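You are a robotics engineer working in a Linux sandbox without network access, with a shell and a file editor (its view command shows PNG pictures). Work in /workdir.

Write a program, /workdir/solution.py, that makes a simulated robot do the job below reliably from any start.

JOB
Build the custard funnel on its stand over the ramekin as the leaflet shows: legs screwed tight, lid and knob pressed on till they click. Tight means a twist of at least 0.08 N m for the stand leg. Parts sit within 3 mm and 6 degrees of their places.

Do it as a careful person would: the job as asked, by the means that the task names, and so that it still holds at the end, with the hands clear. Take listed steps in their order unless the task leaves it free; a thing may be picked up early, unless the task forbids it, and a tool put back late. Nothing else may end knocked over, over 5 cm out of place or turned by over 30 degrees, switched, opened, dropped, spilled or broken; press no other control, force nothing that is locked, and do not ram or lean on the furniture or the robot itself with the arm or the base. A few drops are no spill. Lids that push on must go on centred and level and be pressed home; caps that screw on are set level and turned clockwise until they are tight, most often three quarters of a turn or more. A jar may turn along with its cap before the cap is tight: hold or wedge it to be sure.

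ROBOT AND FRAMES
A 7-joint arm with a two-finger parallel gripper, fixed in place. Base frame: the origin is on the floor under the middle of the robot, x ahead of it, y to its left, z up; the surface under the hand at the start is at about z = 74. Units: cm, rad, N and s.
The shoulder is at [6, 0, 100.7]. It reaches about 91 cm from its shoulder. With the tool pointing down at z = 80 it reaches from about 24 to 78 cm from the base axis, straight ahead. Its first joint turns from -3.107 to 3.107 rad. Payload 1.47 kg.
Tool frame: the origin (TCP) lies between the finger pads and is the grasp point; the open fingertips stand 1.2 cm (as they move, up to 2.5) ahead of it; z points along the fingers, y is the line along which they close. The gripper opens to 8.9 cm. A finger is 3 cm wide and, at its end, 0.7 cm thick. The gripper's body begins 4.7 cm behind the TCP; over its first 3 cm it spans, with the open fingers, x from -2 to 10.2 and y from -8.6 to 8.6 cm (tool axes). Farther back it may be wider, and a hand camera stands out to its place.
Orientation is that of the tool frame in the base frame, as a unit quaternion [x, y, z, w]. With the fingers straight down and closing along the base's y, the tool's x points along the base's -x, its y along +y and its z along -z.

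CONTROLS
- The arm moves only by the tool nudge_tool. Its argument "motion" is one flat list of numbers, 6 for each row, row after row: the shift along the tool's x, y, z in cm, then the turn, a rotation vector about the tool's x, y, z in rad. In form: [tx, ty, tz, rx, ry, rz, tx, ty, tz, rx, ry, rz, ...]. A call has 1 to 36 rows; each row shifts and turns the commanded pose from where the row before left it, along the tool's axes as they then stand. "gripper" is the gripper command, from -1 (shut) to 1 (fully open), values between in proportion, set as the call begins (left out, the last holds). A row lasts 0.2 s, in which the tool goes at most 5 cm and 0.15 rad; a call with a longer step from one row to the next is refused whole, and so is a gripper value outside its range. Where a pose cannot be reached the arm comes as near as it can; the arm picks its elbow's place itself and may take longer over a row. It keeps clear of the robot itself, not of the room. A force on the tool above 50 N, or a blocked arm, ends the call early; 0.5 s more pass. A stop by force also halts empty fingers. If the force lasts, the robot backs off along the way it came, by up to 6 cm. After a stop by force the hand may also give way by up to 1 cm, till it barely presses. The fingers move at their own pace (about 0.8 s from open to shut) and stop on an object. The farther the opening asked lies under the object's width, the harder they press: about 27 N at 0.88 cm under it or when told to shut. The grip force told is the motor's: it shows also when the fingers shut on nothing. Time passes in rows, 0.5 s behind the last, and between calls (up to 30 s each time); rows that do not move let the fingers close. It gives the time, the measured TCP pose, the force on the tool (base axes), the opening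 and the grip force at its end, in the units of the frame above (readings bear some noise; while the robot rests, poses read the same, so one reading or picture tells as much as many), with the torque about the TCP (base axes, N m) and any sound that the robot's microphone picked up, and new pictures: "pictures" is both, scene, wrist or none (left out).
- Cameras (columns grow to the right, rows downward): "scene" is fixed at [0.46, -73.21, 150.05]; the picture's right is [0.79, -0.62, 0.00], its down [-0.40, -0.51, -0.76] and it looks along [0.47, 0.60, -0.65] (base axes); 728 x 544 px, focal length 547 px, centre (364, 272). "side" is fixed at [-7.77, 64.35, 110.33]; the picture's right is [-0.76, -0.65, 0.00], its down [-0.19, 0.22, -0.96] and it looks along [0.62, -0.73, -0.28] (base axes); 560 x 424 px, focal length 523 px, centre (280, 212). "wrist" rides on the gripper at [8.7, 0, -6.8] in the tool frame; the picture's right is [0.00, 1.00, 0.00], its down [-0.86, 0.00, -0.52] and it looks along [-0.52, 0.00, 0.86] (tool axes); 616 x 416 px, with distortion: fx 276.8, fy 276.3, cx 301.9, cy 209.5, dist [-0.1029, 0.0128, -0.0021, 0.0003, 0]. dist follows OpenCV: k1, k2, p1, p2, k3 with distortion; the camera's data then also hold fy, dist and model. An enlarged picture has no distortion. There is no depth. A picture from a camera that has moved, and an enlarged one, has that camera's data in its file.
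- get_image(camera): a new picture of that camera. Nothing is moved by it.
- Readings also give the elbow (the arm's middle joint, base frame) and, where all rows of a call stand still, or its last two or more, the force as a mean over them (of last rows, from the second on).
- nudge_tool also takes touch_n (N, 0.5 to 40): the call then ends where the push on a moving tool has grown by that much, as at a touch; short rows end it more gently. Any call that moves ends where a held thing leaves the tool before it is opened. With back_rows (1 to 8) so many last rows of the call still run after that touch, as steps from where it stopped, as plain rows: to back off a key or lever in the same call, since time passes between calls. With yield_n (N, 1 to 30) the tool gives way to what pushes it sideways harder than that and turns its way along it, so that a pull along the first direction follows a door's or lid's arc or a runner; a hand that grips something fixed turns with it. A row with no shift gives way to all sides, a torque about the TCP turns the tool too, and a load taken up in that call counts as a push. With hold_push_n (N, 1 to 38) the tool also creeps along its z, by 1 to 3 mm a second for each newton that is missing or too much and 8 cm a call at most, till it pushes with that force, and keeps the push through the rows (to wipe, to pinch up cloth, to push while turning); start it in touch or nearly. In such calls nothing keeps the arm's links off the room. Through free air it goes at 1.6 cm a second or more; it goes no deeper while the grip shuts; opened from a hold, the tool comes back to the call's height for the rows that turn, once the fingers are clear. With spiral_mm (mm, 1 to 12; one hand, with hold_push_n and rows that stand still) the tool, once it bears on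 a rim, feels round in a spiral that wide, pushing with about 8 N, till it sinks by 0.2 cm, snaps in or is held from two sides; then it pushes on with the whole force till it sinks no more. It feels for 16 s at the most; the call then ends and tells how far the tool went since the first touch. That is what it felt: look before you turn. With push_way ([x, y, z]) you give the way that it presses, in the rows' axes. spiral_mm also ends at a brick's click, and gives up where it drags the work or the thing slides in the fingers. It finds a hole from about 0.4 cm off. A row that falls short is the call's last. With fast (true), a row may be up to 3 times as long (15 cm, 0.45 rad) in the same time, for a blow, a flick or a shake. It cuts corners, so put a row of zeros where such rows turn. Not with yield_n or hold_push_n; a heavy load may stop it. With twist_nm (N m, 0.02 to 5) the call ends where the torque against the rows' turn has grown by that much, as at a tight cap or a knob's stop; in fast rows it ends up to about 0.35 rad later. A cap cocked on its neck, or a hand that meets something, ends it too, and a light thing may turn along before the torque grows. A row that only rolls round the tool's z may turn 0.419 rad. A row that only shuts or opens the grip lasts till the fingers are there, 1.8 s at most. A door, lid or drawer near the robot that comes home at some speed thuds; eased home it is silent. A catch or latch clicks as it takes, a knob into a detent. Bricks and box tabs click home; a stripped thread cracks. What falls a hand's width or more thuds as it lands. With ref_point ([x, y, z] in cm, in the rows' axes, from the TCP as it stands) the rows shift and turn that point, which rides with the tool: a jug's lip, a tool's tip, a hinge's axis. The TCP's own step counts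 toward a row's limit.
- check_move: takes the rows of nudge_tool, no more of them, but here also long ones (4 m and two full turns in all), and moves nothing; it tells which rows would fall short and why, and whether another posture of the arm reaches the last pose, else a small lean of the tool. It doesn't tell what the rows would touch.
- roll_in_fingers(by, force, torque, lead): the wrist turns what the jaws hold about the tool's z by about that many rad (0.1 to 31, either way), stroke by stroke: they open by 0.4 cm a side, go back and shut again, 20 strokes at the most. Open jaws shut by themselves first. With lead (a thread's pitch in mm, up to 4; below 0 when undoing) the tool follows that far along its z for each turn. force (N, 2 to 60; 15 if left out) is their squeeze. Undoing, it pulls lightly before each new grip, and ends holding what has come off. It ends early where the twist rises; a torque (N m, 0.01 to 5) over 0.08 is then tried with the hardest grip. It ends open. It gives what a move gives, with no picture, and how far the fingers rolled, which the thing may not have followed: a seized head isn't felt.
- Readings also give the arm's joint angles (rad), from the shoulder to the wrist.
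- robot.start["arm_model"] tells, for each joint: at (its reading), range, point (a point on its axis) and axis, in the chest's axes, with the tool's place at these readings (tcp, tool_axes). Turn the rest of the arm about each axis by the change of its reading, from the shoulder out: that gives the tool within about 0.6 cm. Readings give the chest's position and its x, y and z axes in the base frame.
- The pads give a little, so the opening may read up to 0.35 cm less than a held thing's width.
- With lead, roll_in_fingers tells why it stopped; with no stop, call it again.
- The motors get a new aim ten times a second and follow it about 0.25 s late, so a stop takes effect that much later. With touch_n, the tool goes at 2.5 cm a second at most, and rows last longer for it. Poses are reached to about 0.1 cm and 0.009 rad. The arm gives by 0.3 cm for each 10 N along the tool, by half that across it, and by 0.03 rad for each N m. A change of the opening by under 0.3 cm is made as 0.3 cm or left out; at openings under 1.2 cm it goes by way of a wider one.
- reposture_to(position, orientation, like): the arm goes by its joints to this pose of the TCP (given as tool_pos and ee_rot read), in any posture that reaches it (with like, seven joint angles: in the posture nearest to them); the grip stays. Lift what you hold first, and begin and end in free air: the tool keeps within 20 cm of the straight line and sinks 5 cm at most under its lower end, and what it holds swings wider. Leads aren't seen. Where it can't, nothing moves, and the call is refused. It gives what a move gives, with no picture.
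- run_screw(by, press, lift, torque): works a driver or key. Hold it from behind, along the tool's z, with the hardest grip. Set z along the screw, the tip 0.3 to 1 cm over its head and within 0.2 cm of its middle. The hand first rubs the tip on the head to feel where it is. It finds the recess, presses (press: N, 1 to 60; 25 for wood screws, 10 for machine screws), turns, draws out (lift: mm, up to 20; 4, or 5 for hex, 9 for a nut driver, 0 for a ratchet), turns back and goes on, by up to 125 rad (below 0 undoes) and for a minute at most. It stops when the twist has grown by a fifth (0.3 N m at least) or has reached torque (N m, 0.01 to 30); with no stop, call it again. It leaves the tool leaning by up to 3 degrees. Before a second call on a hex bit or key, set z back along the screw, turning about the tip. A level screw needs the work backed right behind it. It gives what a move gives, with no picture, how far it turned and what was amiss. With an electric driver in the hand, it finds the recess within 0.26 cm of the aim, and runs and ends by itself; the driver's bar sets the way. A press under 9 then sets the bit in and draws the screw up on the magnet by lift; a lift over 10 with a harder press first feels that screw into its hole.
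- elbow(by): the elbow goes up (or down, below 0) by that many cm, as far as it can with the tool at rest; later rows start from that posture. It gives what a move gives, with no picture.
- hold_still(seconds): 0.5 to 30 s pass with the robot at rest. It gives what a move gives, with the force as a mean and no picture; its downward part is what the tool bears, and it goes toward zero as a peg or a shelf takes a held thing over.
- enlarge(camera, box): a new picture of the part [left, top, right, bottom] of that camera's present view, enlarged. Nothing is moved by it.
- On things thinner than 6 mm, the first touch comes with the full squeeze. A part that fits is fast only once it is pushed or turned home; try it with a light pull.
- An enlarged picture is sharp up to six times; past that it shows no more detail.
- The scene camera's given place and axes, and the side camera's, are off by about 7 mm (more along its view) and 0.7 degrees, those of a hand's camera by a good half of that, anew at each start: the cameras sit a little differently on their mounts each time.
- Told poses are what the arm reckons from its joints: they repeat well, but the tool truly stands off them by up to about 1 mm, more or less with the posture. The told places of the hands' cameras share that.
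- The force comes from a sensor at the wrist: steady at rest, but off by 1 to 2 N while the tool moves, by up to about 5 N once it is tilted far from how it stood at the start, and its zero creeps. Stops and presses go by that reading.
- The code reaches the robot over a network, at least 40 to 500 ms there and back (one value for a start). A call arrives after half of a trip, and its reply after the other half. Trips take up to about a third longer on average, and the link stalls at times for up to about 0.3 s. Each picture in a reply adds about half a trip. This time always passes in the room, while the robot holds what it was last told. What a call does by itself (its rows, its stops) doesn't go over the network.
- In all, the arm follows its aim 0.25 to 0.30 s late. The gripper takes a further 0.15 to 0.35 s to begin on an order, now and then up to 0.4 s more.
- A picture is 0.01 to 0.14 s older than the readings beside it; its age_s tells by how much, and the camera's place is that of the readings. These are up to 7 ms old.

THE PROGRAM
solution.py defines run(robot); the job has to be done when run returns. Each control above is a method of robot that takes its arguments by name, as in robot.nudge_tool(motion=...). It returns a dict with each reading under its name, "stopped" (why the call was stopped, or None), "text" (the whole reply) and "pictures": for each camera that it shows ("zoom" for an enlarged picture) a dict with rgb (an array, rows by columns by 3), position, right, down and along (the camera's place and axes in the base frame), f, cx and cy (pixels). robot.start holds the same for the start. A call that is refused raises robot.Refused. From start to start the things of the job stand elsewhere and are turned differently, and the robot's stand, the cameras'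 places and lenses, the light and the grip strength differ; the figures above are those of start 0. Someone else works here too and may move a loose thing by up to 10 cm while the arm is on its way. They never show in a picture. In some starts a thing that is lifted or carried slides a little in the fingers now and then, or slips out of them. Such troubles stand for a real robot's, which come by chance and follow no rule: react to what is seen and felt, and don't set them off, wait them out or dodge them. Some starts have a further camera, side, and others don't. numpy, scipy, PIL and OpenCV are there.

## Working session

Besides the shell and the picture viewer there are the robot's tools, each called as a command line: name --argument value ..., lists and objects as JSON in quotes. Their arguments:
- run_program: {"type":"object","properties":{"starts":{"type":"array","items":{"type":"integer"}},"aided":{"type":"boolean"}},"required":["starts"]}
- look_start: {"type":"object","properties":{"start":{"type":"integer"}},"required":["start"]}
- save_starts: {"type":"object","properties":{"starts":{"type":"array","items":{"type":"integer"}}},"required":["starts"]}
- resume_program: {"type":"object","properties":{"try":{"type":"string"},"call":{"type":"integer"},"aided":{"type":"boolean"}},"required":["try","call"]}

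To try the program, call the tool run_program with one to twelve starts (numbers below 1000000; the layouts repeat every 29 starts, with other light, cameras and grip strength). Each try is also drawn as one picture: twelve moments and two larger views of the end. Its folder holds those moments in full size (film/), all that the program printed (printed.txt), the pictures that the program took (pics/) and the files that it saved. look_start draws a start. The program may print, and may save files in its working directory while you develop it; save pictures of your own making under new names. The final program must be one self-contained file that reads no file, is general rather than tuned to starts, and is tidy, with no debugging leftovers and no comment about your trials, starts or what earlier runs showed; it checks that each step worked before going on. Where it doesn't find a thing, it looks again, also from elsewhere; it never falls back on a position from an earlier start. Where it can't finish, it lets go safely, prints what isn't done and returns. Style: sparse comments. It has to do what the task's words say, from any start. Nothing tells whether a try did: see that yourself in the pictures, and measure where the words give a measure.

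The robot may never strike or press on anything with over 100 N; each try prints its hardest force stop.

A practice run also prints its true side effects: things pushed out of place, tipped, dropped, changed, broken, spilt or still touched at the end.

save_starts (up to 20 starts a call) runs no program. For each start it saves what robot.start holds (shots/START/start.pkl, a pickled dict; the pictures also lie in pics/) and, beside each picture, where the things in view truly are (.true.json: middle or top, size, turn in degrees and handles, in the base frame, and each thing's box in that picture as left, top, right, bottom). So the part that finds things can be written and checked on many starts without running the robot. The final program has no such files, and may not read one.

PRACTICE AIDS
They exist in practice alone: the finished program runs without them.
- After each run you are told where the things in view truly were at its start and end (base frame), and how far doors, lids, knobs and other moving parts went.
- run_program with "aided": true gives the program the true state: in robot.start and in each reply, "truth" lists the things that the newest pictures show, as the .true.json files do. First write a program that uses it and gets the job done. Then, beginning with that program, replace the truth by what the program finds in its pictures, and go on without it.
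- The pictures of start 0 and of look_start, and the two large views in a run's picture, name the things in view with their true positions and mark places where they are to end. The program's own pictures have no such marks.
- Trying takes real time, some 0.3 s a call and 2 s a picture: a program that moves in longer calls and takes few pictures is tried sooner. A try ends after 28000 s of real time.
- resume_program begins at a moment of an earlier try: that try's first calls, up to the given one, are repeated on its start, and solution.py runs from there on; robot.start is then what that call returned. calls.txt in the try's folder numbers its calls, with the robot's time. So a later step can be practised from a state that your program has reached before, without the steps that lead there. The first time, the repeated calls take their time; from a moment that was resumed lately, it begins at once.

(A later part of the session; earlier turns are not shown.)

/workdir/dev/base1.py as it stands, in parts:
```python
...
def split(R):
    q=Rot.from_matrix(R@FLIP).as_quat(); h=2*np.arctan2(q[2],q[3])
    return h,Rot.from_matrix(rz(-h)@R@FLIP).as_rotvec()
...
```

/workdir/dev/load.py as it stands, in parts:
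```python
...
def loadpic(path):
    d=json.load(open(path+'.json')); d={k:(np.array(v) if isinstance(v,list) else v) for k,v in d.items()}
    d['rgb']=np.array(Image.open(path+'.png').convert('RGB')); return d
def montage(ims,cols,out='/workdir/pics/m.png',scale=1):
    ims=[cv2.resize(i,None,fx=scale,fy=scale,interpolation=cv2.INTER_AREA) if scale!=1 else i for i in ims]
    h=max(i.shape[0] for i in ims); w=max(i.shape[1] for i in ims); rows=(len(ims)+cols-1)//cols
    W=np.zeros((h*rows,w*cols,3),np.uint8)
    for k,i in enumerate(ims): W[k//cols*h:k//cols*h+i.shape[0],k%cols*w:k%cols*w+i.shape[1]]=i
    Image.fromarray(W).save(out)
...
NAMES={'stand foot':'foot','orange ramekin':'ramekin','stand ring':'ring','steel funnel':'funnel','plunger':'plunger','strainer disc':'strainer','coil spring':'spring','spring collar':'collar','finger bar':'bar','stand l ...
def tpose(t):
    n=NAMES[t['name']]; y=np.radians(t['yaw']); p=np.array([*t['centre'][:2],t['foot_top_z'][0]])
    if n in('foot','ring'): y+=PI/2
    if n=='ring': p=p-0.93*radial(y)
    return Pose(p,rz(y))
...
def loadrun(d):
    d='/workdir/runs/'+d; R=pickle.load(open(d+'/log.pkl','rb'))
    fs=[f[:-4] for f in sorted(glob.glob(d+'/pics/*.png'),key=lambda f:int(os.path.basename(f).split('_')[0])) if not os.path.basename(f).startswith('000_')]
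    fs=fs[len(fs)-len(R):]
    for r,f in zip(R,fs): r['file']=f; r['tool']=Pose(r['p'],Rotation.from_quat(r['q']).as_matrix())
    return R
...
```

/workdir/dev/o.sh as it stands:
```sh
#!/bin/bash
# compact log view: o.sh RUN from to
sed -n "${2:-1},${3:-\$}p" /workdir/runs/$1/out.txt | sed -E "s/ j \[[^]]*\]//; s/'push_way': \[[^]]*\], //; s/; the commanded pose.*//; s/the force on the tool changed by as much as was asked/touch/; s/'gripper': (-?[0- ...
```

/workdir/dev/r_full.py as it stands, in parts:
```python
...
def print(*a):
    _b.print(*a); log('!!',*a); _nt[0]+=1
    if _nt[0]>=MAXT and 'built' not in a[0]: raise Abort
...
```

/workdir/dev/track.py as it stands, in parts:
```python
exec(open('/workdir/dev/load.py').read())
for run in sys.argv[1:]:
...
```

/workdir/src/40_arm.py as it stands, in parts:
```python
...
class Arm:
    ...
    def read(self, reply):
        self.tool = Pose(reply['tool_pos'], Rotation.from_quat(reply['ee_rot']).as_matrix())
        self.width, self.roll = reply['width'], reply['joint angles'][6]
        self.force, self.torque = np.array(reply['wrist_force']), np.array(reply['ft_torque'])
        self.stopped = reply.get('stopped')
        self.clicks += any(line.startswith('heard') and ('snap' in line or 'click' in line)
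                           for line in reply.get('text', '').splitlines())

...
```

run_program --starts '[30,45,48,58,60,62,63,64,65,68,69,70]' --aided true

```text
start 30: the program ran to its end; ended at 1234 s after 588 calls; force stops 0; side effects: funnel bar is still touched; picture: runs/020_start30/film.png
truly, at the start (base frame, cm): stand foot middle [37.4, 38.5, 75.1], turned 10.0 degrees; orange ramekin middle [16.9, 46.0, 77.3], turned -45.0 degrees; stand ring middle [11.2, 62.2, 76.3], turned -45.0 degrees; steel funnel middle [26.7, 56.0, 80.8], turned -45.0 degrees; plunger middle [59.6, 34.9, 82.4], turned -45.0 degrees; strainer disc middle [53.7, 29.3, 76.6], turned 165.0 degrees; coil spring middle [73.2, 12.9, 76.5], turned 96.0 degrees; spring collar middle [68.8, 25.7, 76.1], turned -45.0 degrees; finger bar middle [61.4, 21.1, 76.2], turned -45.0 degrees; stand leg middle [17.6, 75.7, 82.7], turned -45.0 degrees; stand leg middle [21.9, 71.4, 82.7], turned -45.0 degrees; stand leg middle [26.1, 67.2, 82.7], turned -45.0 degrees; funnel lid middle [62.8, 3.8, 76.1], turned 149.0 degrees; plunger knob middle [67.9, 32.7, 76.4], turned -2.0 degrees; funnel valve board middle [59.3, 18.9, 75.6], turned -45.0 degrees
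truly, at the end (base frame, cm): stand foot middle [37.2, 38.1, 75.1], turned 10.0 degrees; orange ramekin middle [37.1, 38.1, 77.6], turned -75.0 degrees; stand ring middle [37.0, 39.0, 89.8], turned 10.0 degrees; steel funnel middle [37.1, 38.0, 86.6], turned -83.0 degrees; plunger middle [37.2, 38.0, 88.6], turned -16.0 degrees; strainer disc middle [37.1, 38.0, 90.0], turned 174.0 degrees; coil spring middle [37.2, 38.0, 89.6], turned 120.0 degrees; spring collar middle [37.2, 38.1, 91.6], turned -33.0 degrees; finger bar middle [36.2, 38.6, 96.8], turned 130.0 degrees; stand leg middle [43.4, 35.8, 83.1], turned 45.0 degrees; stand leg middle [32.1, 33.9, 83.1], turned 46.0 degrees; stand leg middle [36.0, 44.6, 83.1], turned 114.0 degrees; funnel lid middle [37.1, 38.0, 92.7], turned -155.0 degrees; plunger knob middle [67.9, 32.7, 76.4], turned -2.0 degrees; funnel leaflet middle [55.3, 66.6, 87.3], turned -50.0 degrees; funnel stand board middle [17.6, 59.4, 76.7], turned -45.0 degrees
bar: the way was cut short: stopped in row 15: the held thing left the tool; the commanded pose is now the measured one
bar: the way was cut short: stopped in row 10: the held thing left the tool; the commanded pose is now the measured one
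bar: it does not go down
bar: it does not go down
bar: it does not go down
bar: it does not go down
bar: it does not go down

start 45: the program ran to its end; ended at 1009 s after 446 calls; force stops 0; side effects: none; picture: runs/020_start45/film.png
truly, at the start (base frame, cm): stand foot middle [48.3, -8.3, 75.1], turned -87.0 degrees; orange ramekin middle [29.4, 7.8, 77.3], turned 12.0 degrees; stand ring middle [41.3, 25.3, 76.3], turned -92.0 degrees; steel funnel middle [47.2, 9.8, 80.8], turned -92.0 degrees; plunger middle [56.8, -27.5, 82.4], turned -90.0 degrees; strainer disc middle [29.8, -29.2, 76.6], turned 36.0 degrees; coil spring middle [52.6, -50.8, 76.5], turned 4.0 degrees; spring collar middle [56.8, -40.5, 76.1], turned -90.0 degrees; finger bar middle [48.3, -38.5, 76.2], turned -90.0 degrees; stand leg middle [55.6, 29.7, 82.7], turned -92.0 degrees; stand leg middle [55.3, 23.7, 82.7], turned -92.0 degrees; stand leg middle [55.1, 17.7, 82.7], turned -92.0 degrees; funnel lid middle [32.9, -53.9, 75.8], turned -42.0 degrees; plunger knob middle [65.6, -43.5, 75.5], turned 169.0 degrees; funnel valve board middle [45.3, -38.5, 75.6], turned -90.0 degrees; funnel leaflet middle [77.4, -10.9, 87.3], turned -84.0 degrees
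truly, at the end (base frame, cm): stand foot middle [48.1, -8.3, 75.1], turned -86.0 degrees; orange ramekin middle [48.1, -8.2, 77.6], turned -36.0 degrees; stand ring middle [49.1, -8.2, 89.8], turned -85.0 degrees; steel funnel middle [48.0, -8.2, 86.6], turned -110.0 degrees; plunger middle [48.1, -8.2, 88.6], turned -65.0 degrees; strainer disc middle [48.0, -8.2, 90.0], turned 84.0 degrees; coil spring middle [48.0, -8.2, 89.6], turned 42.0 degrees; spring collar middle [48.2, -8.2, 91.6], turned -57.0 degrees; finger bar middle [48.1, -8.2, 94.4], turned 94.0 degrees; stand leg middle [45.3, -14.2, 83.1], turned -41.0 degrees; stand leg middle [44.4, -2.8, 83.1], turned 53.0 degrees; stand leg middle [54.7, -7.7, 83.1], turned 56.0 degrees; funnel lid middle [48.0, -8.2, 92.7], turned 6.0 degrees; plunger knob middle [48.1, -8.2, 96.4], turned -140.0 degrees; funnel leaflet middle [77.4, -10.9, 87.3], turned -84.0 degrees; funnel valve board middle [45.3, -38.5, 75.6], turned -90.0 degrees
The funnel is built.

start 48: the program ran to its end; ended at 1326 s after 567 calls; force stops 0; side effects: none; picture: runs/020_start48/film.png
truly, at the start (base frame, cm): stand foot middle [57.0, 30.8, 75.1], turned -47.0 degrees; orange ramekin middle [32.0, 29.0, 77.3], turned -148.0 degrees; stand ring middle [24.8, 46.5, 76.3], turned -42.0 degrees; steel funnel middle [40.6, 41.3, 80.8], turned -42.0 degrees; plunger middle [73.2, 19.5, 82.4], turned -46.0 degrees; strainer disc middle [58.0, 1.7, 76.6], turned -124.0 degrees; coil spring middle [74.6, 12.9, 76.5], turned 15.0 degrees; spring collar middle [82.2, 10.2, 76.1], turned -46.0 degrees; finger bar middle [74.7, 5.7, 76.2], turned -46.0 degrees; stand leg middle [30.4, 60.3, 82.7],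 turned -42.0 degrees; stand leg middle [34.9, 56.4, 82.7], turned -42.0 degrees; stand leg middle [39.4, 52.4, 82.7], turned -42.0 degrees; funnel lid middle [74.6, -9.0, 76.1], turned -100.0 degrees; plunger knob middle [68.2, 5.6, 76.4], turned -104.0 degrees; funnel valve board middle [72.6, 3.6, 75.6], turned -46.0 degrees
truly, at the end (base frame, cm): stand foot middle [56.7, 30.6, 75.1], turned -46.0 degrees; orange ramekin middle [56.7, 30.6, 77.6], turned 168.0 degrees; stand ring middle [55.7, 30.9, 89.8], turned 73.0 degrees; steel funnel middle [56.6, 30.6, 86.6], turned -65.0 degrees; plunger middle [56.7, 30.6, 88.6], turned -43.0 degrees; strainer disc middle [56.6, 30.6, 90.0], turned -100.0 degrees; coil spring middle [56.6, 30.6, 89.6], turned 60.0 degrees; finger bar middle [56.6, 30.6, 94.4], turned -45.0 degrees; stand leg middle [58.2, 24.2, 83.1], turned 68.0 degrees; stand leg middle [50.3, 32.5, 83.1], turned 82.0 degrees; stand leg middle [61.4, 35.2, 83.1], turned 67.0 degrees; funnel lid middle [56.6, 30.6, 92.7], turned -99.0 degrees; plunger knob middle [56.7, 30.6, 96.4], turned -80.0 degrees; funnel stand board middle [31.4, 44.1, 76.7], turned -42.0 degrees; funnel leaflet middle [80.4, 42.5, 87.3], turned -40.0 degrees
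leg 1: it does not go down
leg 2: it does not go down
leg 3: it does not go down
ring: the way was cut short: stopped in row 6: the held thing left the tool; the commanded pose is now the measured one
lid: the way was cut short: stopped in row 8: the held thing left the tool; the commanded pose is now the measured one
The funnel is built.

start 58: the program ran to its end; ended at 968 s after 457 calls; force stops 0; side effects: none; picture: runs/020_start58/film.png
truly, at the start (base frame, cm): stand foot middle [47.8, -10.4, 75.1], turned -81.0 degrees; orange ramekin middle [36.6, 9.4, 77.3], turned 161.0 degrees; stand ring middle [42.3, 26.3, 76.3], turned -87.0 degrees; steel funnel middle [49.6, 11.3, 80.8], turned -87.0 degrees; plunger middle [56.8, -27.5, 82.4], turned -90.0 degrees; strainer disc middle [30.6, -27.1, 76.6], turned 51.0 degrees; coil spring middle [51.9, -48.8, 76.5], turned 110.0 degrees; spring collar middle [56.8, -40.5, 76.1], turned -90.0 degrees; finger bar middle [48.3, -38.5, 76.2], turned -90.0 degrees; stand leg middle [56.1, 31.9, 82.7], turned -87.0 degrees; stand leg middle [56.4, 25.9, 82.7], turned -87.0 degrees; stand leg middle [56.7, 19.9, 82.7], turned -87.0 degrees; funnel lid middle [44.3, -53.8, 76.1], turned 7.0 degrees; plunger knob middle [41.1, -35.0, 76.4], turned -78.0 degrees; funnel valve board middle [45.3, -38.5, 75.6], turned -90.0 degrees
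truly, at the end (base frame, cm): stand foot middle [47.6, -10.3, 75.1], turned -81.0 degrees; orange ramekin middle [47.6, -10.3, 77.6], turned 108.0 degrees; stand ring middle [48.6, -10.1, 89.8], turned -81.0 degrees; steel funnel middle [47.6, -10.2, 86.6], turned -101.0 degrees; plunger middle [47.6, -10.3, 88.6], turned -79.0 degrees; strainer disc middle [47.6, -10.2, 90.0], turned 85.0 degrees; coil spring middle [47.7, -10.3, 89.6], turned 139.0 degrees; spring collar middle [47.6, -10.3, 91.6], turned -100.0 degrees; finger bar middle [47.6, -10.2, 94.4], turned -81.0 degrees; stand leg middle [45.3, -16.5, 83.1], turned -26.0 degrees; stand leg middle [43.5, -5.2, 83.1], turned 44.0 degrees; stand leg middle [54.1, -9.2, 83.1], turned 35.0 degrees; funnel lid middle [47.6, -10.2, 92.7], turned 39.0 degrees; plunger knob middle [47.7, -10.3, 96.4], turned -44.0 degrees; funnel stand board middle [45.2, 19.9, 76.7], turned -87.0 degrees; funnel leaflet middle [76.5, -15.4, 87.3], turned -97.0 degrees
The funnel is built.

start 60: the program ran to its end; ended at 1000 s after 441 calls; force stops 0; side effects: none; picture: runs/020_start60/film.png
truly, at the start (base frame, cm): stand foot middle [54.0, -2.4, 75.1], turned -98.0 degrees; orange ramekin middle [40.9, 14.8, 77.3], turned -87.0 degrees; stand ring middle [47.4, 30.7, 76.3], turned -87.0 degrees; steel funnel middle [54.9, 15.8, 80.8], turned -87.0 degrees; plunger middle [60.2, -21.5, 82.4], turned -84.0 degrees; strainer disc middle [42.9, -23.3, 76.6], turned 80.0 degrees; coil spring middle [51.4, -47.8, 76.5], turned 178.0 degrees; spring collar middle [61.5, -34.4, 76.1], turned -84.0 degrees; finger bar middle [52.9, -33.3, 76.2], turned -84.0 degrees; stand leg middle [61.1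, 36.5, 82.7], turned -87.0 degrees; stand leg middle [61.5, 30.5, 82.7], turned -87.0 degrees; stand leg middle [61.9, 24.5, 82.7], turned -87.0 degrees; funnel lid middle [37.2, -45.1, 76.1], turned -21.0 degrees; plunger knob middle [64.8, -38.2, 76.4], turned -163.0 degrees; funnel stand board middle [50.4, 24.3, 76.7], turned -87.0 degrees
truly, at the end (base frame, cm): stand foot middle [53.9, -2.4, 75.1], turned -98.0 degrees; orange ramekin middle [53.8, -2.4, 77.6], turned -61.0 degrees; stand ring middle [54.9, -2.4, 89.8], turned -98.0 degrees; steel funnel middle [53.9, -2.2, 86.6], turned -113.0 degrees; plunger middle [53.9, -2.2, 88.6], turned -88.0 degrees; strainer disc middle [53.9, -2.2, 90.0], turned 108.0 degrees; coil spring middle [53.9, -2.2, 89.6], turned -129.0 degrees; spring collar middle [53.9, -2.3, 91.6], turned -65.0 degrees; finger bar middle [53.9, -2.2, 94.4], turned 83.0 degrees; stand leg middle [60.4, -3.3, 83.1], turned -20.0 degrees; stand leg middle [49.8, -7.5, 83.1], turned 48.0 degrees; stand leg middle [51.5, 3.8, 83.1], turned 54.0 degrees; funnel lid middle [53.9, -2.2, 92.7], turned 31.0 degrees; plunger knob middle [53.9, -2.2, 96.4], turned -138.0 degrees; funnel stand board middle [50.4, 24.3, 76.7], turned -87.0 degrees; funnel leaflet middle [82.6, -9.7, 87.3], turned -86.0 degrees
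The funnel is built.

start 62: the program ran to its end; ended at 131 s after 79 calls; force stops 0; side effects: none; picture: runs/020_start62/film.png
truly, at the start (base frame, cm): stand foot middle [34.5, -18.5, 75.1], turned -170.0 degrees; orange ramekin middle [29.0, -0.1, 77.3], turned -91.0 degrees; stand ring middle [36.8, 15.2, 76.3], turned -91.0 degrees; steel funnel middle [43.0, -0.2, 80.8], turned -91.0 degrees; plunger middle [51.3, -37.9, 82.4], turned -90.0 degrees; strainer disc middle [40.9, -36.9, 76.6], turned 40.0 degrees; coil spring middle [38.5, -59.0, 76.5], turned 28.0 degrees; spring collar middle [51.3, -50.9, 76.1], turned -90.0 degrees; finger bar middle [42.8, -48.8, 76.2], turned -90.0 degrees; stand leg middle [50.9, 19.9, 82.7], turned -91.0 degrees; stand leg middle [50.8, 13.9, 82.7], turned -91.0 degrees; stand leg middle [50.6, 7.9, 82.7], turned -91.0 degrees; funnel lid middle [30.3, -58.0, 76.1], turned -105.0 degrees; plunger knob middle [27.9, -47.6, 76.4], turned -59.0 degrees; funnel stand board middle [39.2, 8.7, 76.7], turned -91.0 degrees; funnel leaflet middle [70.8, -30.8, 87.3], turned -91.0 degrees
truly, at the end (base frame, cm): stand foot middle [34.5, -18.5, 75.1], turned -170.0 degrees; orange ramekin middle [29.0, -0.1, 77.3], turned -91.0 degrees; stand ring middle [36.8, 15.2, 76.3], turned -91.0 degrees; steel funnel middle [43.0, -0.2, 80.8], turned -91.0 degrees; plunger middle [51.3, -37.9, 82.4], turned -90.0 degrees; strainer disc middle [40.9, -36.9, 76.6], turned 40.0 degrees; coil spring middle [38.5, -59.0, 76.5], turned 28.0 degrees; spring collar middle [51.3, -50.9, 76.1], turned -90.0 degrees; finger bar middle [42.8, -48.8, 76.2], turned -90.0 degrees; stand leg middle [50.9,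 19.9, 82.7], turned -91.0 degrees; stand leg middle [50.8, 13.9, 82.7], turned -91.0 degrees; stand leg middle [50.6, 7.9, 82.7], turned -91.0 degrees; funnel lid middle [30.3, -58.0, 76.1], turned -105.0 degrees; plunger knob middle [27.9, -47.6, 76.4], turned -59.0 degrees; funnel stand board middle [39.2, 8.7, 76.7], turned -91.0 degrees
ramekin: the fingers missed it
ramekin: the fingers missed it
ramekin: the way was cut short: stopped in row 1: the arm was blocked (arm near the robot's body); the commanded pose is now the measured one
ramekin: the way was cut short: stopped in row 1: the arm was blocked (arm near the robot's body); the commanded pose is now the measured one
ramekin: the way was cut short: stopped in row 1: the arm was blocked (arm near the robot's body); the commanded pose is now the measured one
ramekin: the fingers missed it
ramekin: the fingers missed it

start 63: the program ran to its end; ended at 1118 s after 487 calls; force stops 0; side effects: none; picture: runs/020_start63/film.png
truly, at the start (base frame, cm): stand foot middle [39.3, -4.2, 75.1], turned -108.0 degrees; orange ramekin middle [25.2, 14.2, 77.3], turned 56.0 degrees; stand ring middle [37.7, 30.0, 76.3], turned -90.0 degrees; steel funnel middle [44.3, 14.7, 80.8], turned -90.0 degrees; plunger middle [51.4, -22.6, 82.4], turned -86.0 degrees; strainer disc middle [27.8, -25.1, 76.6], turned -28.0 degrees; coil spring middle [39.6, -30.5, 76.5], turned -86.0 degrees; spring collar middle [52.2, -35.6, 76.1], turned -86.0 degrees; finger bar middle [43.6, -34.1, 76.2], turned -86.0 degrees; stand leg middle [51.8, 35.0, 82.7], turned -90.0 degrees; stand leg middle [51.8, 29.0, 82.7], turned -90.0 degrees; stand leg middle [51.8, 23.0, 82.7], turned -90.0 degrees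; funnel lid middle [41.5, -45.3, 76.1], turned -86.0 degrees; plunger knob middle [55.6, -30.6, 76.4], turned -99.0 degrees; funnel valve board middle [40.6, -34.3, 75.6], turned -86.0 degrees; funnel leaflet middle [73.4, -9.0, 87.3], turned -95.0 degrees
truly, at the end (base frame, cm): stand foot middle [39.0, -4.2, 75.1], turned -109.0 degrees; orange ramekin middle [39.0, -4.2, 77.6], turned 20.0 degrees; stand ring middle [40.0, -4.5, 89.8], turned -109.0 degrees; steel funnel middle [39.0, -4.1, 86.6], turned -128.0 degrees; plunger middle [39.0, -4.1, 88.6], turned -67.0 degrees; strainer disc middle [39.0, -4.1, 90.0], turned 7.0 degrees; coil spring middle [38.9, -4.0, 89.6], turned -94.0 degrees; spring collar middle [39.0, -4.0, 91.6], turned -62.0 degrees; finger bar middle [39.0, -4.0, 94.4], turned 71.0 degrees; stand leg middle [45.3, -6.3, 83.1], turned -32.0 degrees; stand leg middle [34.1, -8.6, 83.1], turned -26.0 degrees; stand leg middle [37.8, 2.3, 83.1], turned 50.0 degrees; funnel lid middle [39.0, -4.1, 92.7], turned -60.0 degrees; plunger knob middle [39.1, -4.1, 96.4], turned -78.0 degrees; funnel valve board middle [40.6, -34.3, 75.6], turned -86.0 degrees
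ring: the way was cut short: stopped in row 6: the held thing left the tool; the commanded pose is now the measured one
strainer: it does not go down
The funnel is built.

start 64: the program ran to its end; ended at 1006 s after 492 calls; force stops 0; side effects: none; picture: runs/020_start64/film.png
truly, at the start (base frame, cm): stand foot middle [41.8, -15.9, 75.1], turned -95.0 degrees; orange ramekin middle [27.6, 3.9, 77.3], turned 113.0 degrees; stand ring middle [38.3, 19.4, 76.3], turned -93.0 degrees; steel funnel middle [44.0, 3.8, 80.8], turned -93.0 degrees; plunger middle [51.1, -33.4, 82.4], turned -92.0 degrees; strainer disc middle [31.7, -31.6, 76.6], turned -77.0 degrees; coil spring middle [37.9, -39.9, 76.5], turned 52.0 degrees; spring collar middle [50.7, -46.4, 76.1], turned -92.0 degrees; finger bar middle [42.3, -44.2, 76.2], turned -92.0 degrees; stand leg middle [52.6, 23.6, 82.7], turned -93.0 degrees; stand leg middle [52.2, 17.6, 82.7], turned -93.0 degrees; stand leg middle [51.9, 11.7, 82.7], turned -93.0 degrees; funnel lid middle [29.1, -45.6, 76.1], turned 96.0 degrees; plunger knob middle [29.1, -54.4, 76.4], turned 122.0 degrees; funnel stand board middle [40.4, 12.8, 76.7], turned -93.0 degrees; funnel leaflet middle [69.4, -13.3, 87.3], turned -91.0 degrees
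truly, at the end (base frame, cm): stand foot middle [41.8, -15.9, 75.1], turned -95.0 degrees; orange ramekin middle [41.7, -15.8, 77.6], turned 66.0 degrees; stand ring middle [41.3, -15.0, 89.8], turned 25.0 degrees; steel funnel middle [41.6, -15.9, 86.6], turned -140.0 degrees; plunger middle [41.6, -15.9, 88.6], turned -73.0 degrees; strainer disc middle [41.6, -15.9, 90.0], turned -79.0 degrees; coil spring middle [41.6, -16.0, 89.6], turned 70.0 degrees; spring collar middle [41.6, -16.0, 91.6], turned -62.0 degrees; finger bar middle [41.6, -16.0, 94.4], turned -95.0 degrees; stand leg middle [38.0, -21.3, 83.1], turned -35.0 degrees; stand leg middle [39.0, -9.9, 83.1], turned 29.0 degrees; stand leg middle [48.3, -16.4, 83.1], turned 34.0 degrees; funnel lid middle [41.6, -15.9, 92.7], turned 142.0 degrees; plunger knob middle [41.7, -16.0, 96.4], turned 150.0 degrees; funnel leaflet middle [69.4, -13.3, 87.3], turned -91.0 degrees; funnel stand board middle [40.4, 12.8, 76.7], turned -93.0 degrees
ramekin: the fingers missed it
ramekin: the fingers missed it
ring: it does not go down
The funnel is built.

start 65: the program ran to its end; ended at 355 s after 144 calls; force stops 0; side effects: funnel leg is still touched; picture: runs/020_start65/film.png
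truly, at the start (base frame, cm): stand foot middle [40.1, -10.0, 75.1], turned -118.0 degrees; orange ramekin middle [27.4, 8.8, 77.3], turned 164.0 degrees; stand ring middle [37.0, 26.1, 76.3], turned -89.0 degrees; steel funnel middle [43.8, 10.9, 80.8], turned -89.0 degrees; plunger middle [51.8, -27.5, 82.4], turned -90.0 degrees; strainer disc middle [40.2, -28.9, 76.6], turned 177.0 degrees; coil spring middle [59.7, -36.9, 75.6], turned -178.0 degrees; spring collar middle [51.8, -40.5, 76.1], turned -90.0 degrees; finger bar middle [43.3, -38.5, 76.2], turned -90.0 degrees; stand leg middle [50.9, 31.4, 82.7], turned -89.0 degrees; stand leg middle [51.0, 25.4, 82.7], turned -89.0 degrees; stand leg middle [51.1, 19.4, 82.7], turned -89.0 degrees; funnel lid middle [29.0, -49.9, 76.1], turned -128.0 degrees; plunger knob middle [59.8, -47.7, 75.5], turned -14.0 degrees; funnel leaflet middle [69.1, -7.9, 87.3], turned -94.0 degrees; funnel valve board middle [40.3, -38.5, 75.6], turned -90.0 degrees
truly, at the end (base frame, cm): stand foot middle [40.1, -10.0, 75.1], turned -118.0 degrees; orange ramekin middle [40.0, -10.0, 77.6], turned 146.0 degrees; stand ring middle [37.0, 26.1, 76.3], turned -89.0 degrees; steel funnel middle [43.8, 10.9, 80.8], turned -89.0 degrees; plunger middle [51.8, -27.5, 82.4], turned -90.0 degrees; strainer disc middle [40.2, -28.9, 76.6], turned 177.0 degrees; coil spring middle [59.7, -36.9, 75.6], turned -178.0 degrees; spring collar middle [51.8, -40.5, 76.1], turned -90.0 degrees; finger bar middle [43.3, -38.5, 76.2], turned -90.0 degrees; stand leg middle [50.9, 31.4, 82.7], turned -89.0 degrees; stand leg middle [51.0, 25.4, 82.7], turned -89.0 degrees; stand leg middle [46.2, -7.4, 83.8], turned 129.0 degrees;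 funnel lid middle [29.0, -49.9, 76.1], turned -128.0 degrees; plunger knob middle [59.8, -47.7, 75.5], turned -14.0 degrees; funnel leaflet middle [69.1, -7.9, 87.3], turned -94.0 degrees; funnel stand board middle [39.6, 19.6, 76.7], turned -89.0 degrees
leg 1: the thread did not take
leg 1: the thread did not take
leg 1: the thread did not take
leg 1: the thread did not take
leg 1: the thread did not take
leg 1: the thread did not take
leg 1: the thread did not take

start 68: the program ran to its end; ended at 1026 s after 509 calls; force stops 0; side effects: funnel spring is still touched; picture: runs/020_start68/film.png
truly, at the start (base frame, cm): stand foot middle [46.0, -17.2, 75.1], turned 76.0 degrees; orange ramekin middle [31.2, 2.7, 77.3], turned 20.0 degrees; stand ring middle [40.7, 18.6, 76.3], turned -88.0 degrees; steel funnel middle [47.8, 3.6, 80.8], turned -88.0 degrees; plunger middle [56.8, -32.5, 82.4], turned -90.0 degrees; strainer disc middle [40.3, -36.2, 76.6], turned 12.0 degrees; coil spring middle [65.3, -43.0, 75.6], turned 105.0 degrees; spring collar middle [56.8, -45.5, 76.1], turned -90.0 degrees; finger bar middle [48.3, -43.5, 76.2], turned -90.0 degrees; stand leg middle [54.5, 24.2, 82.7], turned -88.0 degrees; stand leg middle [54.7, 18.2, 82.7], turned -88.0 degrees; stand leg middle [55.0, 12.2, 82.7], turned -88.0 degrees; funnel lid middle [42.9, -55.3, 76.1], turned 107.0 degrees; plunger knob middle [52.7, -48.4, 76.4], turned 123.0 degrees; funnel stand board middle [43.5, 12.2, 76.7], turned -88.0 degrees; funnel leaflet middle [75.7, -7.2, 87.3], turned -86.0 degrees
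truly, at the end (base frame, cm): stand foot middle [46.0, -17.2, 75.1], turned 76.0 degrees; orange ramekin middle [46.0, -17.3, 77.6], turned -6.0 degrees; stand ring middle [46.2, -18.1, 89.8], turned -164.0 degrees; steel funnel middle [45.9, -17.1, 86.6], turned -134.0 degrees; plunger middle [45.8, -17.0, 88.6], turned -89.0 degrees; strainer disc middle [45.9, -17.1, 90.0], turned 60.0 degrees; coil spring middle [45.8, -17.8, 96.0], turned 86.0 degrees; spring collar middle [56.8, -45.5, 76.1], turned -90.0 degrees; finger bar middle [48.3, -43.5, 76.2], turned -90.0 degrees; stand leg middle [47.9, -23.6, 83.1], turned 32.0 degrees; stand leg middle [39.6, -15.7, 83.1], turned 40.0 degrees; stand leg middle [50.6, -12.5, 83.1], turned 35.0 degrees; funnel lid middle [42.9, -55.3, 76.1], turned 107.0 degrees; plunger knob middle [52.7, -48.4, 76.4], turned 123.0 degrees; funnel leaflet middle [75.7, -7.2, 87.3], turned -86.0 degrees; funnel valve board middle [45.3, -43.5, 75.6], turned -90.0 degrees
ramekin: it is no longer where it was
strainer: it did not come up
spring: it does not go down
spring: it does not go down
spring: it does not go down
spring: it does not go down
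spring: it does not go down

start 69: the program ran to its end; ended at 1014 s after 468 calls; force stops 0; side effects: none; picture: runs/020_start69/film.png
truly, at the start (base frame, cm): stand foot middle [41.1, -9.8, 75.1], turned -112.0 degrees; orange ramekin middle [32.5, 11.4, 77.3], turned -180.0 degrees; stand ring middle [38.2, 24.8, 76.3], turned -91.0 degrees; steel funnel middle [44.5, 9.4, 80.8], turned -91.0 degrees; plunger middle [51.8, -27.5, 82.4], turned -90.0 degrees; strainer disc middle [42.6, -28.3, 76.6], turned -94.0 degrees; coil spring middle [34.3, -37.5, 76.5], turned 73.0 degrees; spring collar middle [51.8, -40.5, 76.1], turned -90.0 degrees; finger bar middle [43.3, -38.5, 76.2], turned -90.0 degrees; stand leg middle [52.3, 29.6, 82.7], turned -91.0 degrees; stand leg middle [52.2, 23.6, 82.7], turned -91.0 degrees; stand leg middle [52.1, 17.6, 82.7], turned -91.0 degrees; funnel lid middle [25.2, -43.3, 76.1], turned 151.0 degrees; plunger knob middle [60.1, -43.4, 75.5], turned 90.0 degrees; funnel leaflet middle [69.4, -6.0, 87.3], turned -91.0 degrees; funnel valve board middle [40.3, -38.5, 75.6], turned -90.0 degrees
truly, at the end (base frame, cm): stand foot middle [41.1, -9.7, 75.1], turned -112.0 degrees; orange ramekin middle [41.1, -9.6, 77.6], turned 119.0 degrees; stand ring middle [40.3, -10.3, 89.8], turned 128.0 degrees; steel funnel middle [41.0, -9.8, 86.6], turned -131.0 degrees; plunger middle [41.0, -9.8, 88.6], turned -85.0 degrees; strainer disc middle [41.0, -9.8, 90.0], turned -107.0 degrees; coil spring middle [41.0, -9.8, 89.6], turned 103.0 degrees; spring collar middle [41.0, -9.8, 91.6], turned -72.0 degrees; finger bar middle [41.0, -9.8, 94.4], turned 69.0 degrees; stand leg middle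 [47.2, -12.2, 83.1], turned -29.0 degrees; stand leg middle [35.9, -13.8, 83.1], turned 40.0 degrees; stand leg middle [40.2, -3.2, 83.1], turned 57.0 degrees; funnel lid middle [41.0, -9.8, 92.7], turned -161.0 degrees; plunger knob middle [41.0, -9.8, 96.4], turned 113.0 degrees; funnel stand board middle [40.6, 18.3, 76.7], turned -91.0 degrees; funnel leaflet middle [69.4, -6.0, 87.3], turned -91.0 degrees
strainer: it does not go down
The funnel is built.

start 70: the program ran to its end; ended at 1063 s after 443 calls; force stops 0; side effects: none; picture: runs/020_start70/film.png
truly, at the start (base frame, cm): stand foot middle [35.2, -15.3, 75.1], turned 118.0 degrees; orange ramekin middle [28.4, 5.1, 77.3], turned -92.0 degrees; stand ring middle [36.4, 20.3, 76.3], turned -92.0 degrees; steel funnel middle [42.4, 4.8, 80.8], turned -92.0 degrees; plunger middle [51.8, -32.5, 82.4], turned -91.0 degrees; strainer disc middle [28.4, -37.5, 76.6], turned 149.0 degrees; coil spring middle [60.3, -40.8, 75.6], turned -53.0 degrees; spring collar middle [51.6, -45.5, 76.1], turned -91.0 degrees; finger bar middle [43.1, -43.3, 76.2], turned -91.0 degrees; stand leg middle [50.6, 24.8, 82.7], turned -92.0 degrees; stand leg middle [50.4, 18.8, 82.7], turned -92.0 degrees; stand leg middle [50.2, 12.8, 82.7], turned -92.0 degrees; funnel lid middle [31.4, -51.5, 76.1], turned -112.0 degrees; plunger knob middle [46.4, -52.0, 76.4], turned 179.0 degrees; funnel stand board middle [38.7, 13.7, 76.7], turned -92.0 degrees
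truly, at the end (base frame, cm): stand foot middle [35.0, -15.3, 75.1], turned 119.0 degrees; orange ramekin middle [35.0, -15.3, 77.6], turned -159.0 degrees; stand ring middle [35.9, -15.9, 89.8], turned -121.0 degrees; steel funnel middle [35.0, -15.3, 86.6], turned -117.0 degrees; plunger middle [35.0, -15.4, 88.6], turned -71.0 degrees; strainer disc middle [35.0, -15.3, 90.0], turned -177.0 degrees; coil spring middle [34.9, -15.4, 89.6], turned -53.0 degrees; spring collar middle [35.0, -15.5, 91.6], turned -60.0 degrees; finger bar middle [35.0, -15.5, 94.4], turned -62.0 degrees; stand leg middle [40.7, -18.7, 83.1], turned -32.0 degrees; stand leg middle [29.3, -18.5, 83.1], turned 16.0 degrees; stand leg middle [35.1, -8.7, 83.1], turned 55.0 degrees; funnel lid middle [35.0, -15.3, 92.7], turned -89.0 degrees; plunger knob middle [35.0, -15.4, 96.4], turned -162.0 degrees
plunger: it did not come up
The funnel is built.
```

```bash
cd /workdir; for s in 30 45 48 58 60 63 64 68 69 70; do echo "--- $s"; grep "> check_grip" runs/020_start$s/out.txt | sed -E 's/ +/ /g; s/\[ /[/g; s/ \]/]/g' | python3 -c "
import sys,re
o=[]
for l in sys.stdin:
    m=re.search(r'check_grip (.*?) by \[(.*?)\] err \[(.*?)\] tilt (\S+)',l)
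    if not m: o.append('?'+l[:40]); continue
    by=list(map(float,m[2].split())); e=list(map(float,m[3].split()))
    if max(map(abs,by))>0.22 or max(map(abs,e))>0.2: o.append('%s by%s err%s t%s'%(m[1],by,e,m[4]))
print(' | '.join(o).replace(', ',' ')[:1100])"; done
```

```text
--- 30
leg 1 by[0.14 -0.08 -0.98] err[0.12 -0.08 -0.12] t0.2/0 | leg 1 by[0.06 -0.03 -0.13] err[0.23 -0.08 -0.25] t0.3/1 | leg 2 by[0.07 -0.11 -0.51] err[0.17 -0.13 -0.4] t0.7/0 | leg 2 by[0.03 0.01 0.05] err[0.24 -0.16 -0.38] t0.4/1 | leg 3 by[0.12 -0.09 -0.51] err[0.25 -0.13 -0.44] t0.6/0 | leg 3 by[-0.0 0.03 0.06] err[0.22 -0.13 -0.48] t0.4/1 | funnel by[0.02 -0.04 -0.45] err[-0.08 -0.14 -0.18] t0.4/0 | spring by[0.02 -0.09 0.26] err[-0.04 -0.11 0.34] t8.0/0 | spring by[0.06 0.03 -0.08] err[0.03 -0.14 0.24] t8.5/8 | collar by[-0.05 -0.13 -0.11] err[-0.13 -0.24 -0.09] t1.2/1 | collar by[-0.06 -0.05 -0.11] err[-0.2 -0.22 -0.23] t1.0/1 | bar by[0.04 -0.07 -0.51] err[-0.89 0.92 -0.51] t10.0/3 | bar by[0.01 -0.02 0.03] err[-0.85 1.0 -0.2] t0.8/10 | bar by[0.02 -0.01 -0.05] err[-0.88 0.97 -0.32] t0.6/9 | bar by[0.02 -0.06 -0.08] err[-0.82 0.92 -0.32] t2.8/10 | bar by[-0.11 -0.03 0.23] err[0.77 -0.93 -0.26] t1.0/7 | bar by[-0.04 0.0 -0.02] err[0.66 -0.89 -0.16] t0.5/8 | bar by[-0.09 -0.1 -0.11] err[-0.8 0.83 -0.22] t0.6/8 | bar by[0.03 -0.0 0.13] err[-0.81 0.77 -0.24] t1.2/8 | bar by[-0.09 -0.1
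--- 45
spring by[-0.01 0.01 0.38] err[-0.01 -0.16 0.3] t1.1/0 | collar by[-0.1 -0.03 -0.11] err[-0.21 -0.11 -0.14] t0.5/1 | lid by[-0.11 -0.05 -0.26] err[-0.16 -0.01 0.06] t0.3/0 | knob by[-0.04 0.06 -0.08] err[-0.2 -0.14 -0.25] t0.7/1
--- 48
leg 1 by[0.08 -0.0 -0.04] err[-0.07 0.1 0.23] t1.2/0 | leg 1 by[0.01 0.01 0.09] err[0.01 0.02 0.26] t0.2/1 | leg 1 by[0.06 -0.04 -0.25] err[0.05 0.03 0.18] t0.9/0 | leg 2 by[0.11 0.04 0.02] err[-0.03 0.03 0.27] t1.1/0 | leg 2 by[0.0 0.02 0.04] err[-0.1 0.06 0.25] t0.6/0 | leg 2 by[-0.01 -0.0 0.06] err[-0.03 0.04 0.21] t0.2/0 | leg 3 by[0.0 0.03 0.07] err[-0.03 0.1 0.23] t0.3/1 | spring by[0.05 0.09 0.31] err[0.13 0.16 0.36] t9.0/8
--- 58
knob by[-0.11 0.03 -0.04] err[-0.24 0.12 -0.16] t0.4/0 | knob by[0.02 0.02 0.02] err[-0.3 0.1 -0.12] t0.9/1
--- 60
funnel by[-0.13 0.13 -0.08] err[-0.07 0.22 -0.01] t0.5/1 | funnel by[-0.03 -0.03 0.02] err[-0.13 0.23 -0.02] t0.3/1 | collar by[-0.09 0.02 -0.1] err[-0.21 0.14 -0.14] t0.6/1
--- 63
strainer by[0.02 0.03 -0.06] err[-0.21 0.01 -0.04] t0.2/1 | spring by[0.0 -0.05 0.3] err[-0.02 -0.01 0.24] t0.0/0 | spring by[0.03 -0.01 0.18] err[-0.03 -0.08 0.38] t1.1/0 | collar by[-0.1 0.0 -0.07] err[-0.35 -0.01 -0.08] t1.2/1 | bar by[-0.13 -0.17 -0.2] err[-0.22 -0.23 -0.22] t2.0/1 | knob by[-0.1 -0.04 0.02] err[-0.24 0.02 -0.15] t0.5/1 | knob by[-0.0 0.01 0.02] err[-0.3 0.0 -0.11] t0.5/0
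--- 64
leg 1 by[0.04 0.0 -0.02] err[-0.18 -0.22 -0.1] t0.2/0 | leg 2 by[-0.12 -0.03 -0.13] err[-0.21 -0.13 0.05] t0.2/0 | leg 3 by[-0.09 -0.03 -0.21] err[-0.15 -0.23 -0.16] t0.4/0 | ring by[-0.08 -0.17 0.01] err[-0.13 -0.24 -0.08] t0.6/1 | ring by[0.01 -0.01 0.01] err[-0.12 -0.24 -0.14] t0.4/1 | plunger by[-0.02 0.0 0.03] err[-0.13 -0.23 -0.05] t0.3/0 | spring by[-0.09 -0.06 0.28] err[-0.12 -0.09 0.27] t8.7/1 | collar by[-0.15 -0.03 -0.11] err[-0.16 -0.13 -0.26] t1.2/0 | collar by[0.04 0.01 0.06] err[-0.14 -0.18 -0.21] t0.3/1 | bar by[-0.05 0.05 -0.09] err[-0.15 -0.08 -0.24] t0.4/0 | knob by[-0.12 0.01 -0.05] err[-0.2 -0.08 -0.31] t0.5/0 | knob by[-0.04 0.04 -0.04] err[-0.26 -0.06 -0.34] t0.8/1
--- 68
leg 3 by[0.01 -0.12 0.15] err[0.04 -0.08 0.22] t0.7/0 | spring by[-0.07 -0.05 0.31] err[-0.15 -0.1 0.36] t8.8/0 | spring by[-0.06 -0.01 0.34] err[-0.22 -0.09 0.68] t17.5/9 | spring by[0.02 -0.01 0.0] err[-0.36 0.01 0.65] t9.5/26 | spring by[0.05 -0.01 -0.02] err[-0.43 0.08 0.49] t0.5/36 | spring by[0.09 0.01 0.39] err[-0.15 0.28 0.94] t1.0/35 | spring by[-0.02 -0.02 0.39] err[-0.15 0.3 1.31] t0.3/35 | spring by[-0.06 0.14 -0.08] err[-0.27 0.42 1.23] t16.5/35 | spring by[0.08 -0.23 0.27] err[-0.05 -0.1 1.56] t17.2/19 | spring by[-0.05 0.14 -0.02] err[-0.27 0.43 1.52] t8.9/36 | spring by[0.11 -0.15 0.35] err[-0.12 0.05 1.93] t9.1/26
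--- 69
ramekin by[0.04 0.04 0.01] err[0.25 -0.06 0.17] t0.3/0 | strainer by[0.04 -0.02 -0.34] err[0.1 0.01 0.06] t0.3/0 | spring by[0.01 0.04 0.29] err[0.14 -0.07 0.27] t0.9/0 | lid by[-0.01 0.05 -0.87] err[0.09 -0.01 0.05] t0.3/0
--- 70
leg 2 by[-0.01 -0.01 0.23] err[-0.09 -0.04 0.16] t0.6/1 | spring by[-0.01 -0.08 0.33] err[0.14 -0.21 0.2] t0.5/0 | spring by[-0.0 0.06 0.0] err[0.19 -0.28 0.14] t1.4/0
```

```bash
cd /workdir && n=$(grep -n "== mount bar" runs/020_start30/out.txt | cut -d: -f1); W=140 dev/o.sh 020_start30 $((n+8)) $((n+72)) | grep -v "settle.* 0\.[01]" 
```

```text
 > choose_hold bar cost 1.08 lean 0.00 head -1.15 open 3.6 contact [-0. 0. 2.12] cpu 0.2
 #388 t902.9 n24 {g-0.19} [61.39 20.98 80.6] F [1.1 -0.1 1.] Mz -0.01 w 3.51 
 #390 t905.8 n9 {'touch_n': 4} [61.4 20.98 78.37] F [0.7 0.1 0.5] Mz -0.02 w 3.51 
 #391 t907.3 n1 {g-1.0} [61.4 20.97 78.36] F [0.7 0.1 0.6] Mz -0.02 w 1.79 ['mean force: [0.67, 0.16, 0.61]']
 #392 t908.3 n1 [61.4 20.98 78.67] F [0.7 0.1 0.4] Mz -0.01 w 1.79 
 #393 t912.0 n15 {'touch_n': 6} [61.31 21.01 83.5] F [0.2 0.5 0.1] Mz -0.01 w 1.79 
 > fetch bar cpu 1.2
 #394 t915.7 n34 [55.26 27.29 102.78] F [0.3 0.3 0.5] Mz -0.01 w 0.0 ['heard: thud', 'stopped in row 15: the held thing left the tool
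!! bar: the way was cut short: stopped in row 15: the held thing left the tool
 #395 t917.3 n1 {g-0.19} [55.21 27.31 102.77] F [0.8 0.1 0.7] Mz -0.01 w 3.59 ['mean force: [0.73, 0.07, 0.69]']
 #396 t919.2 n6 [55.24 27.29 108.] F [0.8 0. 0.6] Mz -0.01 w 3.59 
 #397 t921.8 n9 {g1.0} [55.1 19.82 85.14] F [0.6 0.5 0.6] Mz -0.01 w 8.89 
 #399 t924.3 n7 {g1.0} [49.64 35.49 94.56] F [0.7 0.2 0.8] Mz -0.01 w 8.89 
 > examine bar 0 cpu 0.8
 > choose_hold bar cost 1.25 lean 0.00 head -0.61 open 3.6 contact [-0. 0. 2.17] cpu 0.3
 #401 t927.7 n7 {g-0.19} [56.74 25.89 79.95] F [0.9 0.2 0.9] Mz -0.01 w 3.59 
 #403 t930.5 n9 {'touch_n': 4} [56.73 25.9 77.5] F [0.5 0.1 0.6] Mz -0.01 w 3.59 
 #404 t932.1 n1 {g-1.0} [56.74 25.91 77.53] F [0.7 0.2 1.2] Mz -0.01 w 1.79 ['mean force: [0.63, 0.14, 0.84]']
 #405 t933.0 n1 [56.74 25.88 77.84] F [0.6 0.1 0.5] Mz -0.01 w 1.79 
 #406 t936.8 n15 {'touch_n': 6} [56.76 25.95 82.83] F [0.5 0.2 0.2] Mz 0.0 w 1.79 
 > fetch bar cpu 1.2
 #407 t939.3 n17 [53.84 28.63 102.67] F [0.1 0.1 0.9] Mz -0.01 w 0.0 ['heard: thud', 'stopped in row 10: the held thing left the tool
!! bar: the way was cut short: stopped in row 10: the held thing left the tool
 #408 t940.9 n1 {g-0.19} [53.88 28.62 102.72] F [0.6 0.2 0.7] Mz -0.01 w 3.59 ['mean force: [0.62, 0.18, 0.68]']
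 #409 t942.8 n6 [53.81 28.66 107.95] F [0.6 0.5 0.6] Mz -0.01 w 3.59 
 #410 t945.5 n9 {g1.0} [48.09 37.14 95.9] F [0.6 0.2 0.7] Mz -0.01 w 8.89 
 #412 t949.4 n14 {g1.0} [53.94 21.3 85.16] F [0.8 0.1 1.] Mz -0.01 w 8.89 
 > examine bar 0 cpu 0.8
 > choose_hold bar cost 1.35 lean 0.05 head -0.63 open 3.6 contact [-0. 0. 2.22] cpu 0.2
 #414 t952.8 n8 {g-0.19} [55.39 26.08 80.04] F [0.7 0.1 0.6] Mz -0.02 w 3.63 
 #416 t955.9 n10 {'touch_n': 4} [55.47 26.05 77.63] F [0.7 0.2 0.7] Mz -0.02 w 3.63 
 #417 t957.4 n1 {g-1.0} [55.47 26.06 77.64] F [0.6 0.3 0.8] Mz -0.01 w 1.79 ['mean force: [0.65, 0.33, 0.71]']
 #418 t958.3 n1 [55.42 26.04 77.84] F [0.6 0.4 0.4] Mz -0.02 w 1.79 
 #419 t962.2 n15 {'touch_n': 6} [55.46 26.06 82.88] F [0.6 0.2 0.3] Mz -0.02 w 1.79 
 > fetch bar cpu 1.1
 #420 t966.2 n16 [37.1 37.99 102.6] F [0.7 0.4 0.4] Mz -0.01 w 1.79 
 > track_stand True 0.58 [37.16 37.93 89.87] 99.8 err [-0.01 -0.15 0.07] tilt 0.4/0 cpu 0.1
 > check_grip bar by [0.04 -0.07 -0.51] err [-0.89 0.92 -0.51] tilt 10.0/3 cpu 0.5
 #423 t969.4 n6 {'touch_n': 5} [37.54 37.55 101.05] F [0.8 0.4 0.3] Mz 0.01 w 1.79 
 > track_stand True 0.55 [37.15 37.93 89.87] 99.8 err [-0.01 -0.15 0.07] tilt 0.4/0 cpu 0.1
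 > check_grip bar by [0.01 -0.02 0.03] err [-0.85 1. -0.2] tilt 0.8/10 cpu 0.5
 > line_up bar 2 [0.76 0.52 0. 0.] cpu 1.4
 #426 t971.5 n1 [37.44 37.72 100.03] F [0.8 0.4 0.6] Mz 0.01 w 1.79 
 #427 t975.0 n28 {'touch_n': 3} [37.44 37.67 98.77] F [0.6 0.3 1.1] Mz 0.0 w 1.79 ["stopped in row 14: touch
 #428 t975.9 n1 [37.4 37.64 99.29] F [0.8 0.3 0.4] Mz 0.0 w 1.79 
 #429 t978.0 n22 {'touch_n': 3} [37.42 37.74 98.83] F [0.7 0.1 1.1] Mz 0.0 w 1.79 ["stopped in row 7: touch
 #430 t978.9 n1 [37.32 37.72 99.23] F [0.7 0.2 0.2] Mz -0.01 w 1.79 
 #431 t981.2 n22 {'touch_n': 3} [37.53 37.54 98.78] F [0.7 0.3 1.1] Mz 0.0 w 1.79 ["stopped in row 7: touch
 #432 t982.1 n1 [37.48 37.54 99.19] F [0.7 0.2 0.5] Mz 0.01 w 1.79 
 #433 t984.1 n22 {'touch_n': 3} [37.54 37.75 98.8] F [0.8 0.1 1.2] Mz 0.0 w 1.79 ["stopped in row 6: touch
 #434 t985.0 n1 [37.53 37.75 99.25] F [0.6 0.3 0.5] Mz 0.0 w 1.79 
 #435 t987.3 n22 {'touch_n': 3} [37.28 37.68 98.81] F [0.5 0.3 1.3] Mz 0.01 w 1.79 ["stopped in row 8: touch
 #436 t988.2 n1 [37.25 37.65 99.24] F [0.6 0.2 0.6] Mz 0.0 w 1.79 
 #437 t990.5 n22 {'touch_n': 3} [37.66 37.58 98.77] F [0.7 0.2 1.4] Mz 0.0 w 1.79 ["stopped in row 8: touch
```

```bash
cd /workdir && cat > dev/show.py <<'EOF'
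# show.py RUN id_from id_to [name] : montage of logged pictures, prints the truth of one thing
exec(open('/workdir/dev/load.py').read())
R=loadrun(sys.argv[1]); a,b=int(sys.argv[2]),int(sys.argv[3]); ims=[]
for r in R:
    if a<=int(r['id'].split('_')[0])<=b:
        im=loadpic(r['file'])['rgb'].copy(); cv2.putText(im,r['id']+' '+r['tag'],(5,20),0,0.6,(255,255,0),2); ims.append(im)
        if len(sys.argv)>4: print(r['id'],r['tag'],[(t['centre'],t['yaw'],t['tilt'],t['foot_top_z']) for t in r['truth'] or [] if NAMES.get(t['name'])==sys.argv[4]])
montage(ims[:12],3 if len(ims)>4 else 2,scale=0.66 if len(ims)>4 else 1)
EOF
python3 dev/show.py 020_start30 400 425 bar; grep -n "settle bar" runs/020_start30/out.txt | sed -n 6,15p | cut -c1-130
```

```text
400_zoom examine bar [([56.8, 26.0, 75.4], -8.0, 0, [74.9, 75.9])]
402_zoom fetch bar [([56.8, 26.0, 75.4], -8.0, 0, [74.9, 75.9])]
411_zoom examine bar [([56.8, 25.9, 75.4], -8.0, 0, [74.9, 75.9])]
413_zoom examine bar [([56.8, 25.9, 75.4], -8.0, 0, [74.9, 75.9])]
415_zoom fetch bar [([56.8, 25.9, 75.4], -8.0, 0, [74.9, 75.9])]
421_zoom line_up bar [([38.0, 37.0, 100.4], -50.0, 3, [99.8, 100.9])]
422_zoom check_grip bar [([38.0, 37.0, 100.4], -50.0, 3, [99.8, 100.9])]
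424_zoom line_up bar [([38.1, 36.8, 98.6], -49.0, 10, [97.5, 99.8])]
425_zoom check_grip bar [([38.1, 36.8, 98.6], -49.0, 10, [97.5, 99.8])]
532:     settle bar 0.02 [55.7  27.13 75.45] by [ 0.48 -0.16  0.05] err [-1.1   1.13  0.05] tilt 10.3/0
533:     settle bar 0.64 [56.74 25.9  75.43] by [0.02 0.11 0.03] err [-0.06 -0.1   0.03] tilt 0.8/0
534:     settle bar 0.39 [54.08 26.27 75.48] by [-0.13 -0.03  0.08] err [-2.72  0.27  0.08] tilt 2.2/0
535:     settle bar 0.64 [56.74 25.9  75.43] by [ 0. -0. -0.] err [-0.06 -0.1   0.03] tilt 0.8/0
539:     settle bar 0.71 [56.74 25.91 75.42] by [ 0.    0.02 -0.01] err [-0.06 -0.09  0.02] tilt 0.0/0
551:     settle bar 0.05 [53.79 28.04 75.53] by [-0.05 -0.59  0.13] err [-3.01  2.14  0.13] tilt 13.9/0
552:     settle bar 0.46 [55.42 25.98 75.45] by [ 0.07 -0.4  -0.75] err [-1.38  0.08  0.05] tilt 2.3/0
553:     settle bar 0.29 [52.69 26.38 75.45] by [0.09 0.   0.05] err [-4.11  0.48  0.05] tilt 2.5/0
554:     settle bar 0.47 [55.41 25.98 75.44] by [-0.01 -0.   -0.01] err [-1.39  0.08  0.04] tilt 2.8/0
558:     settle bar 0.46 [55.45 25.99 75.44] by [ 0.04  0.01 -0.  ] err [-1.35  0.09  0.04] tilt 2.8/0
```

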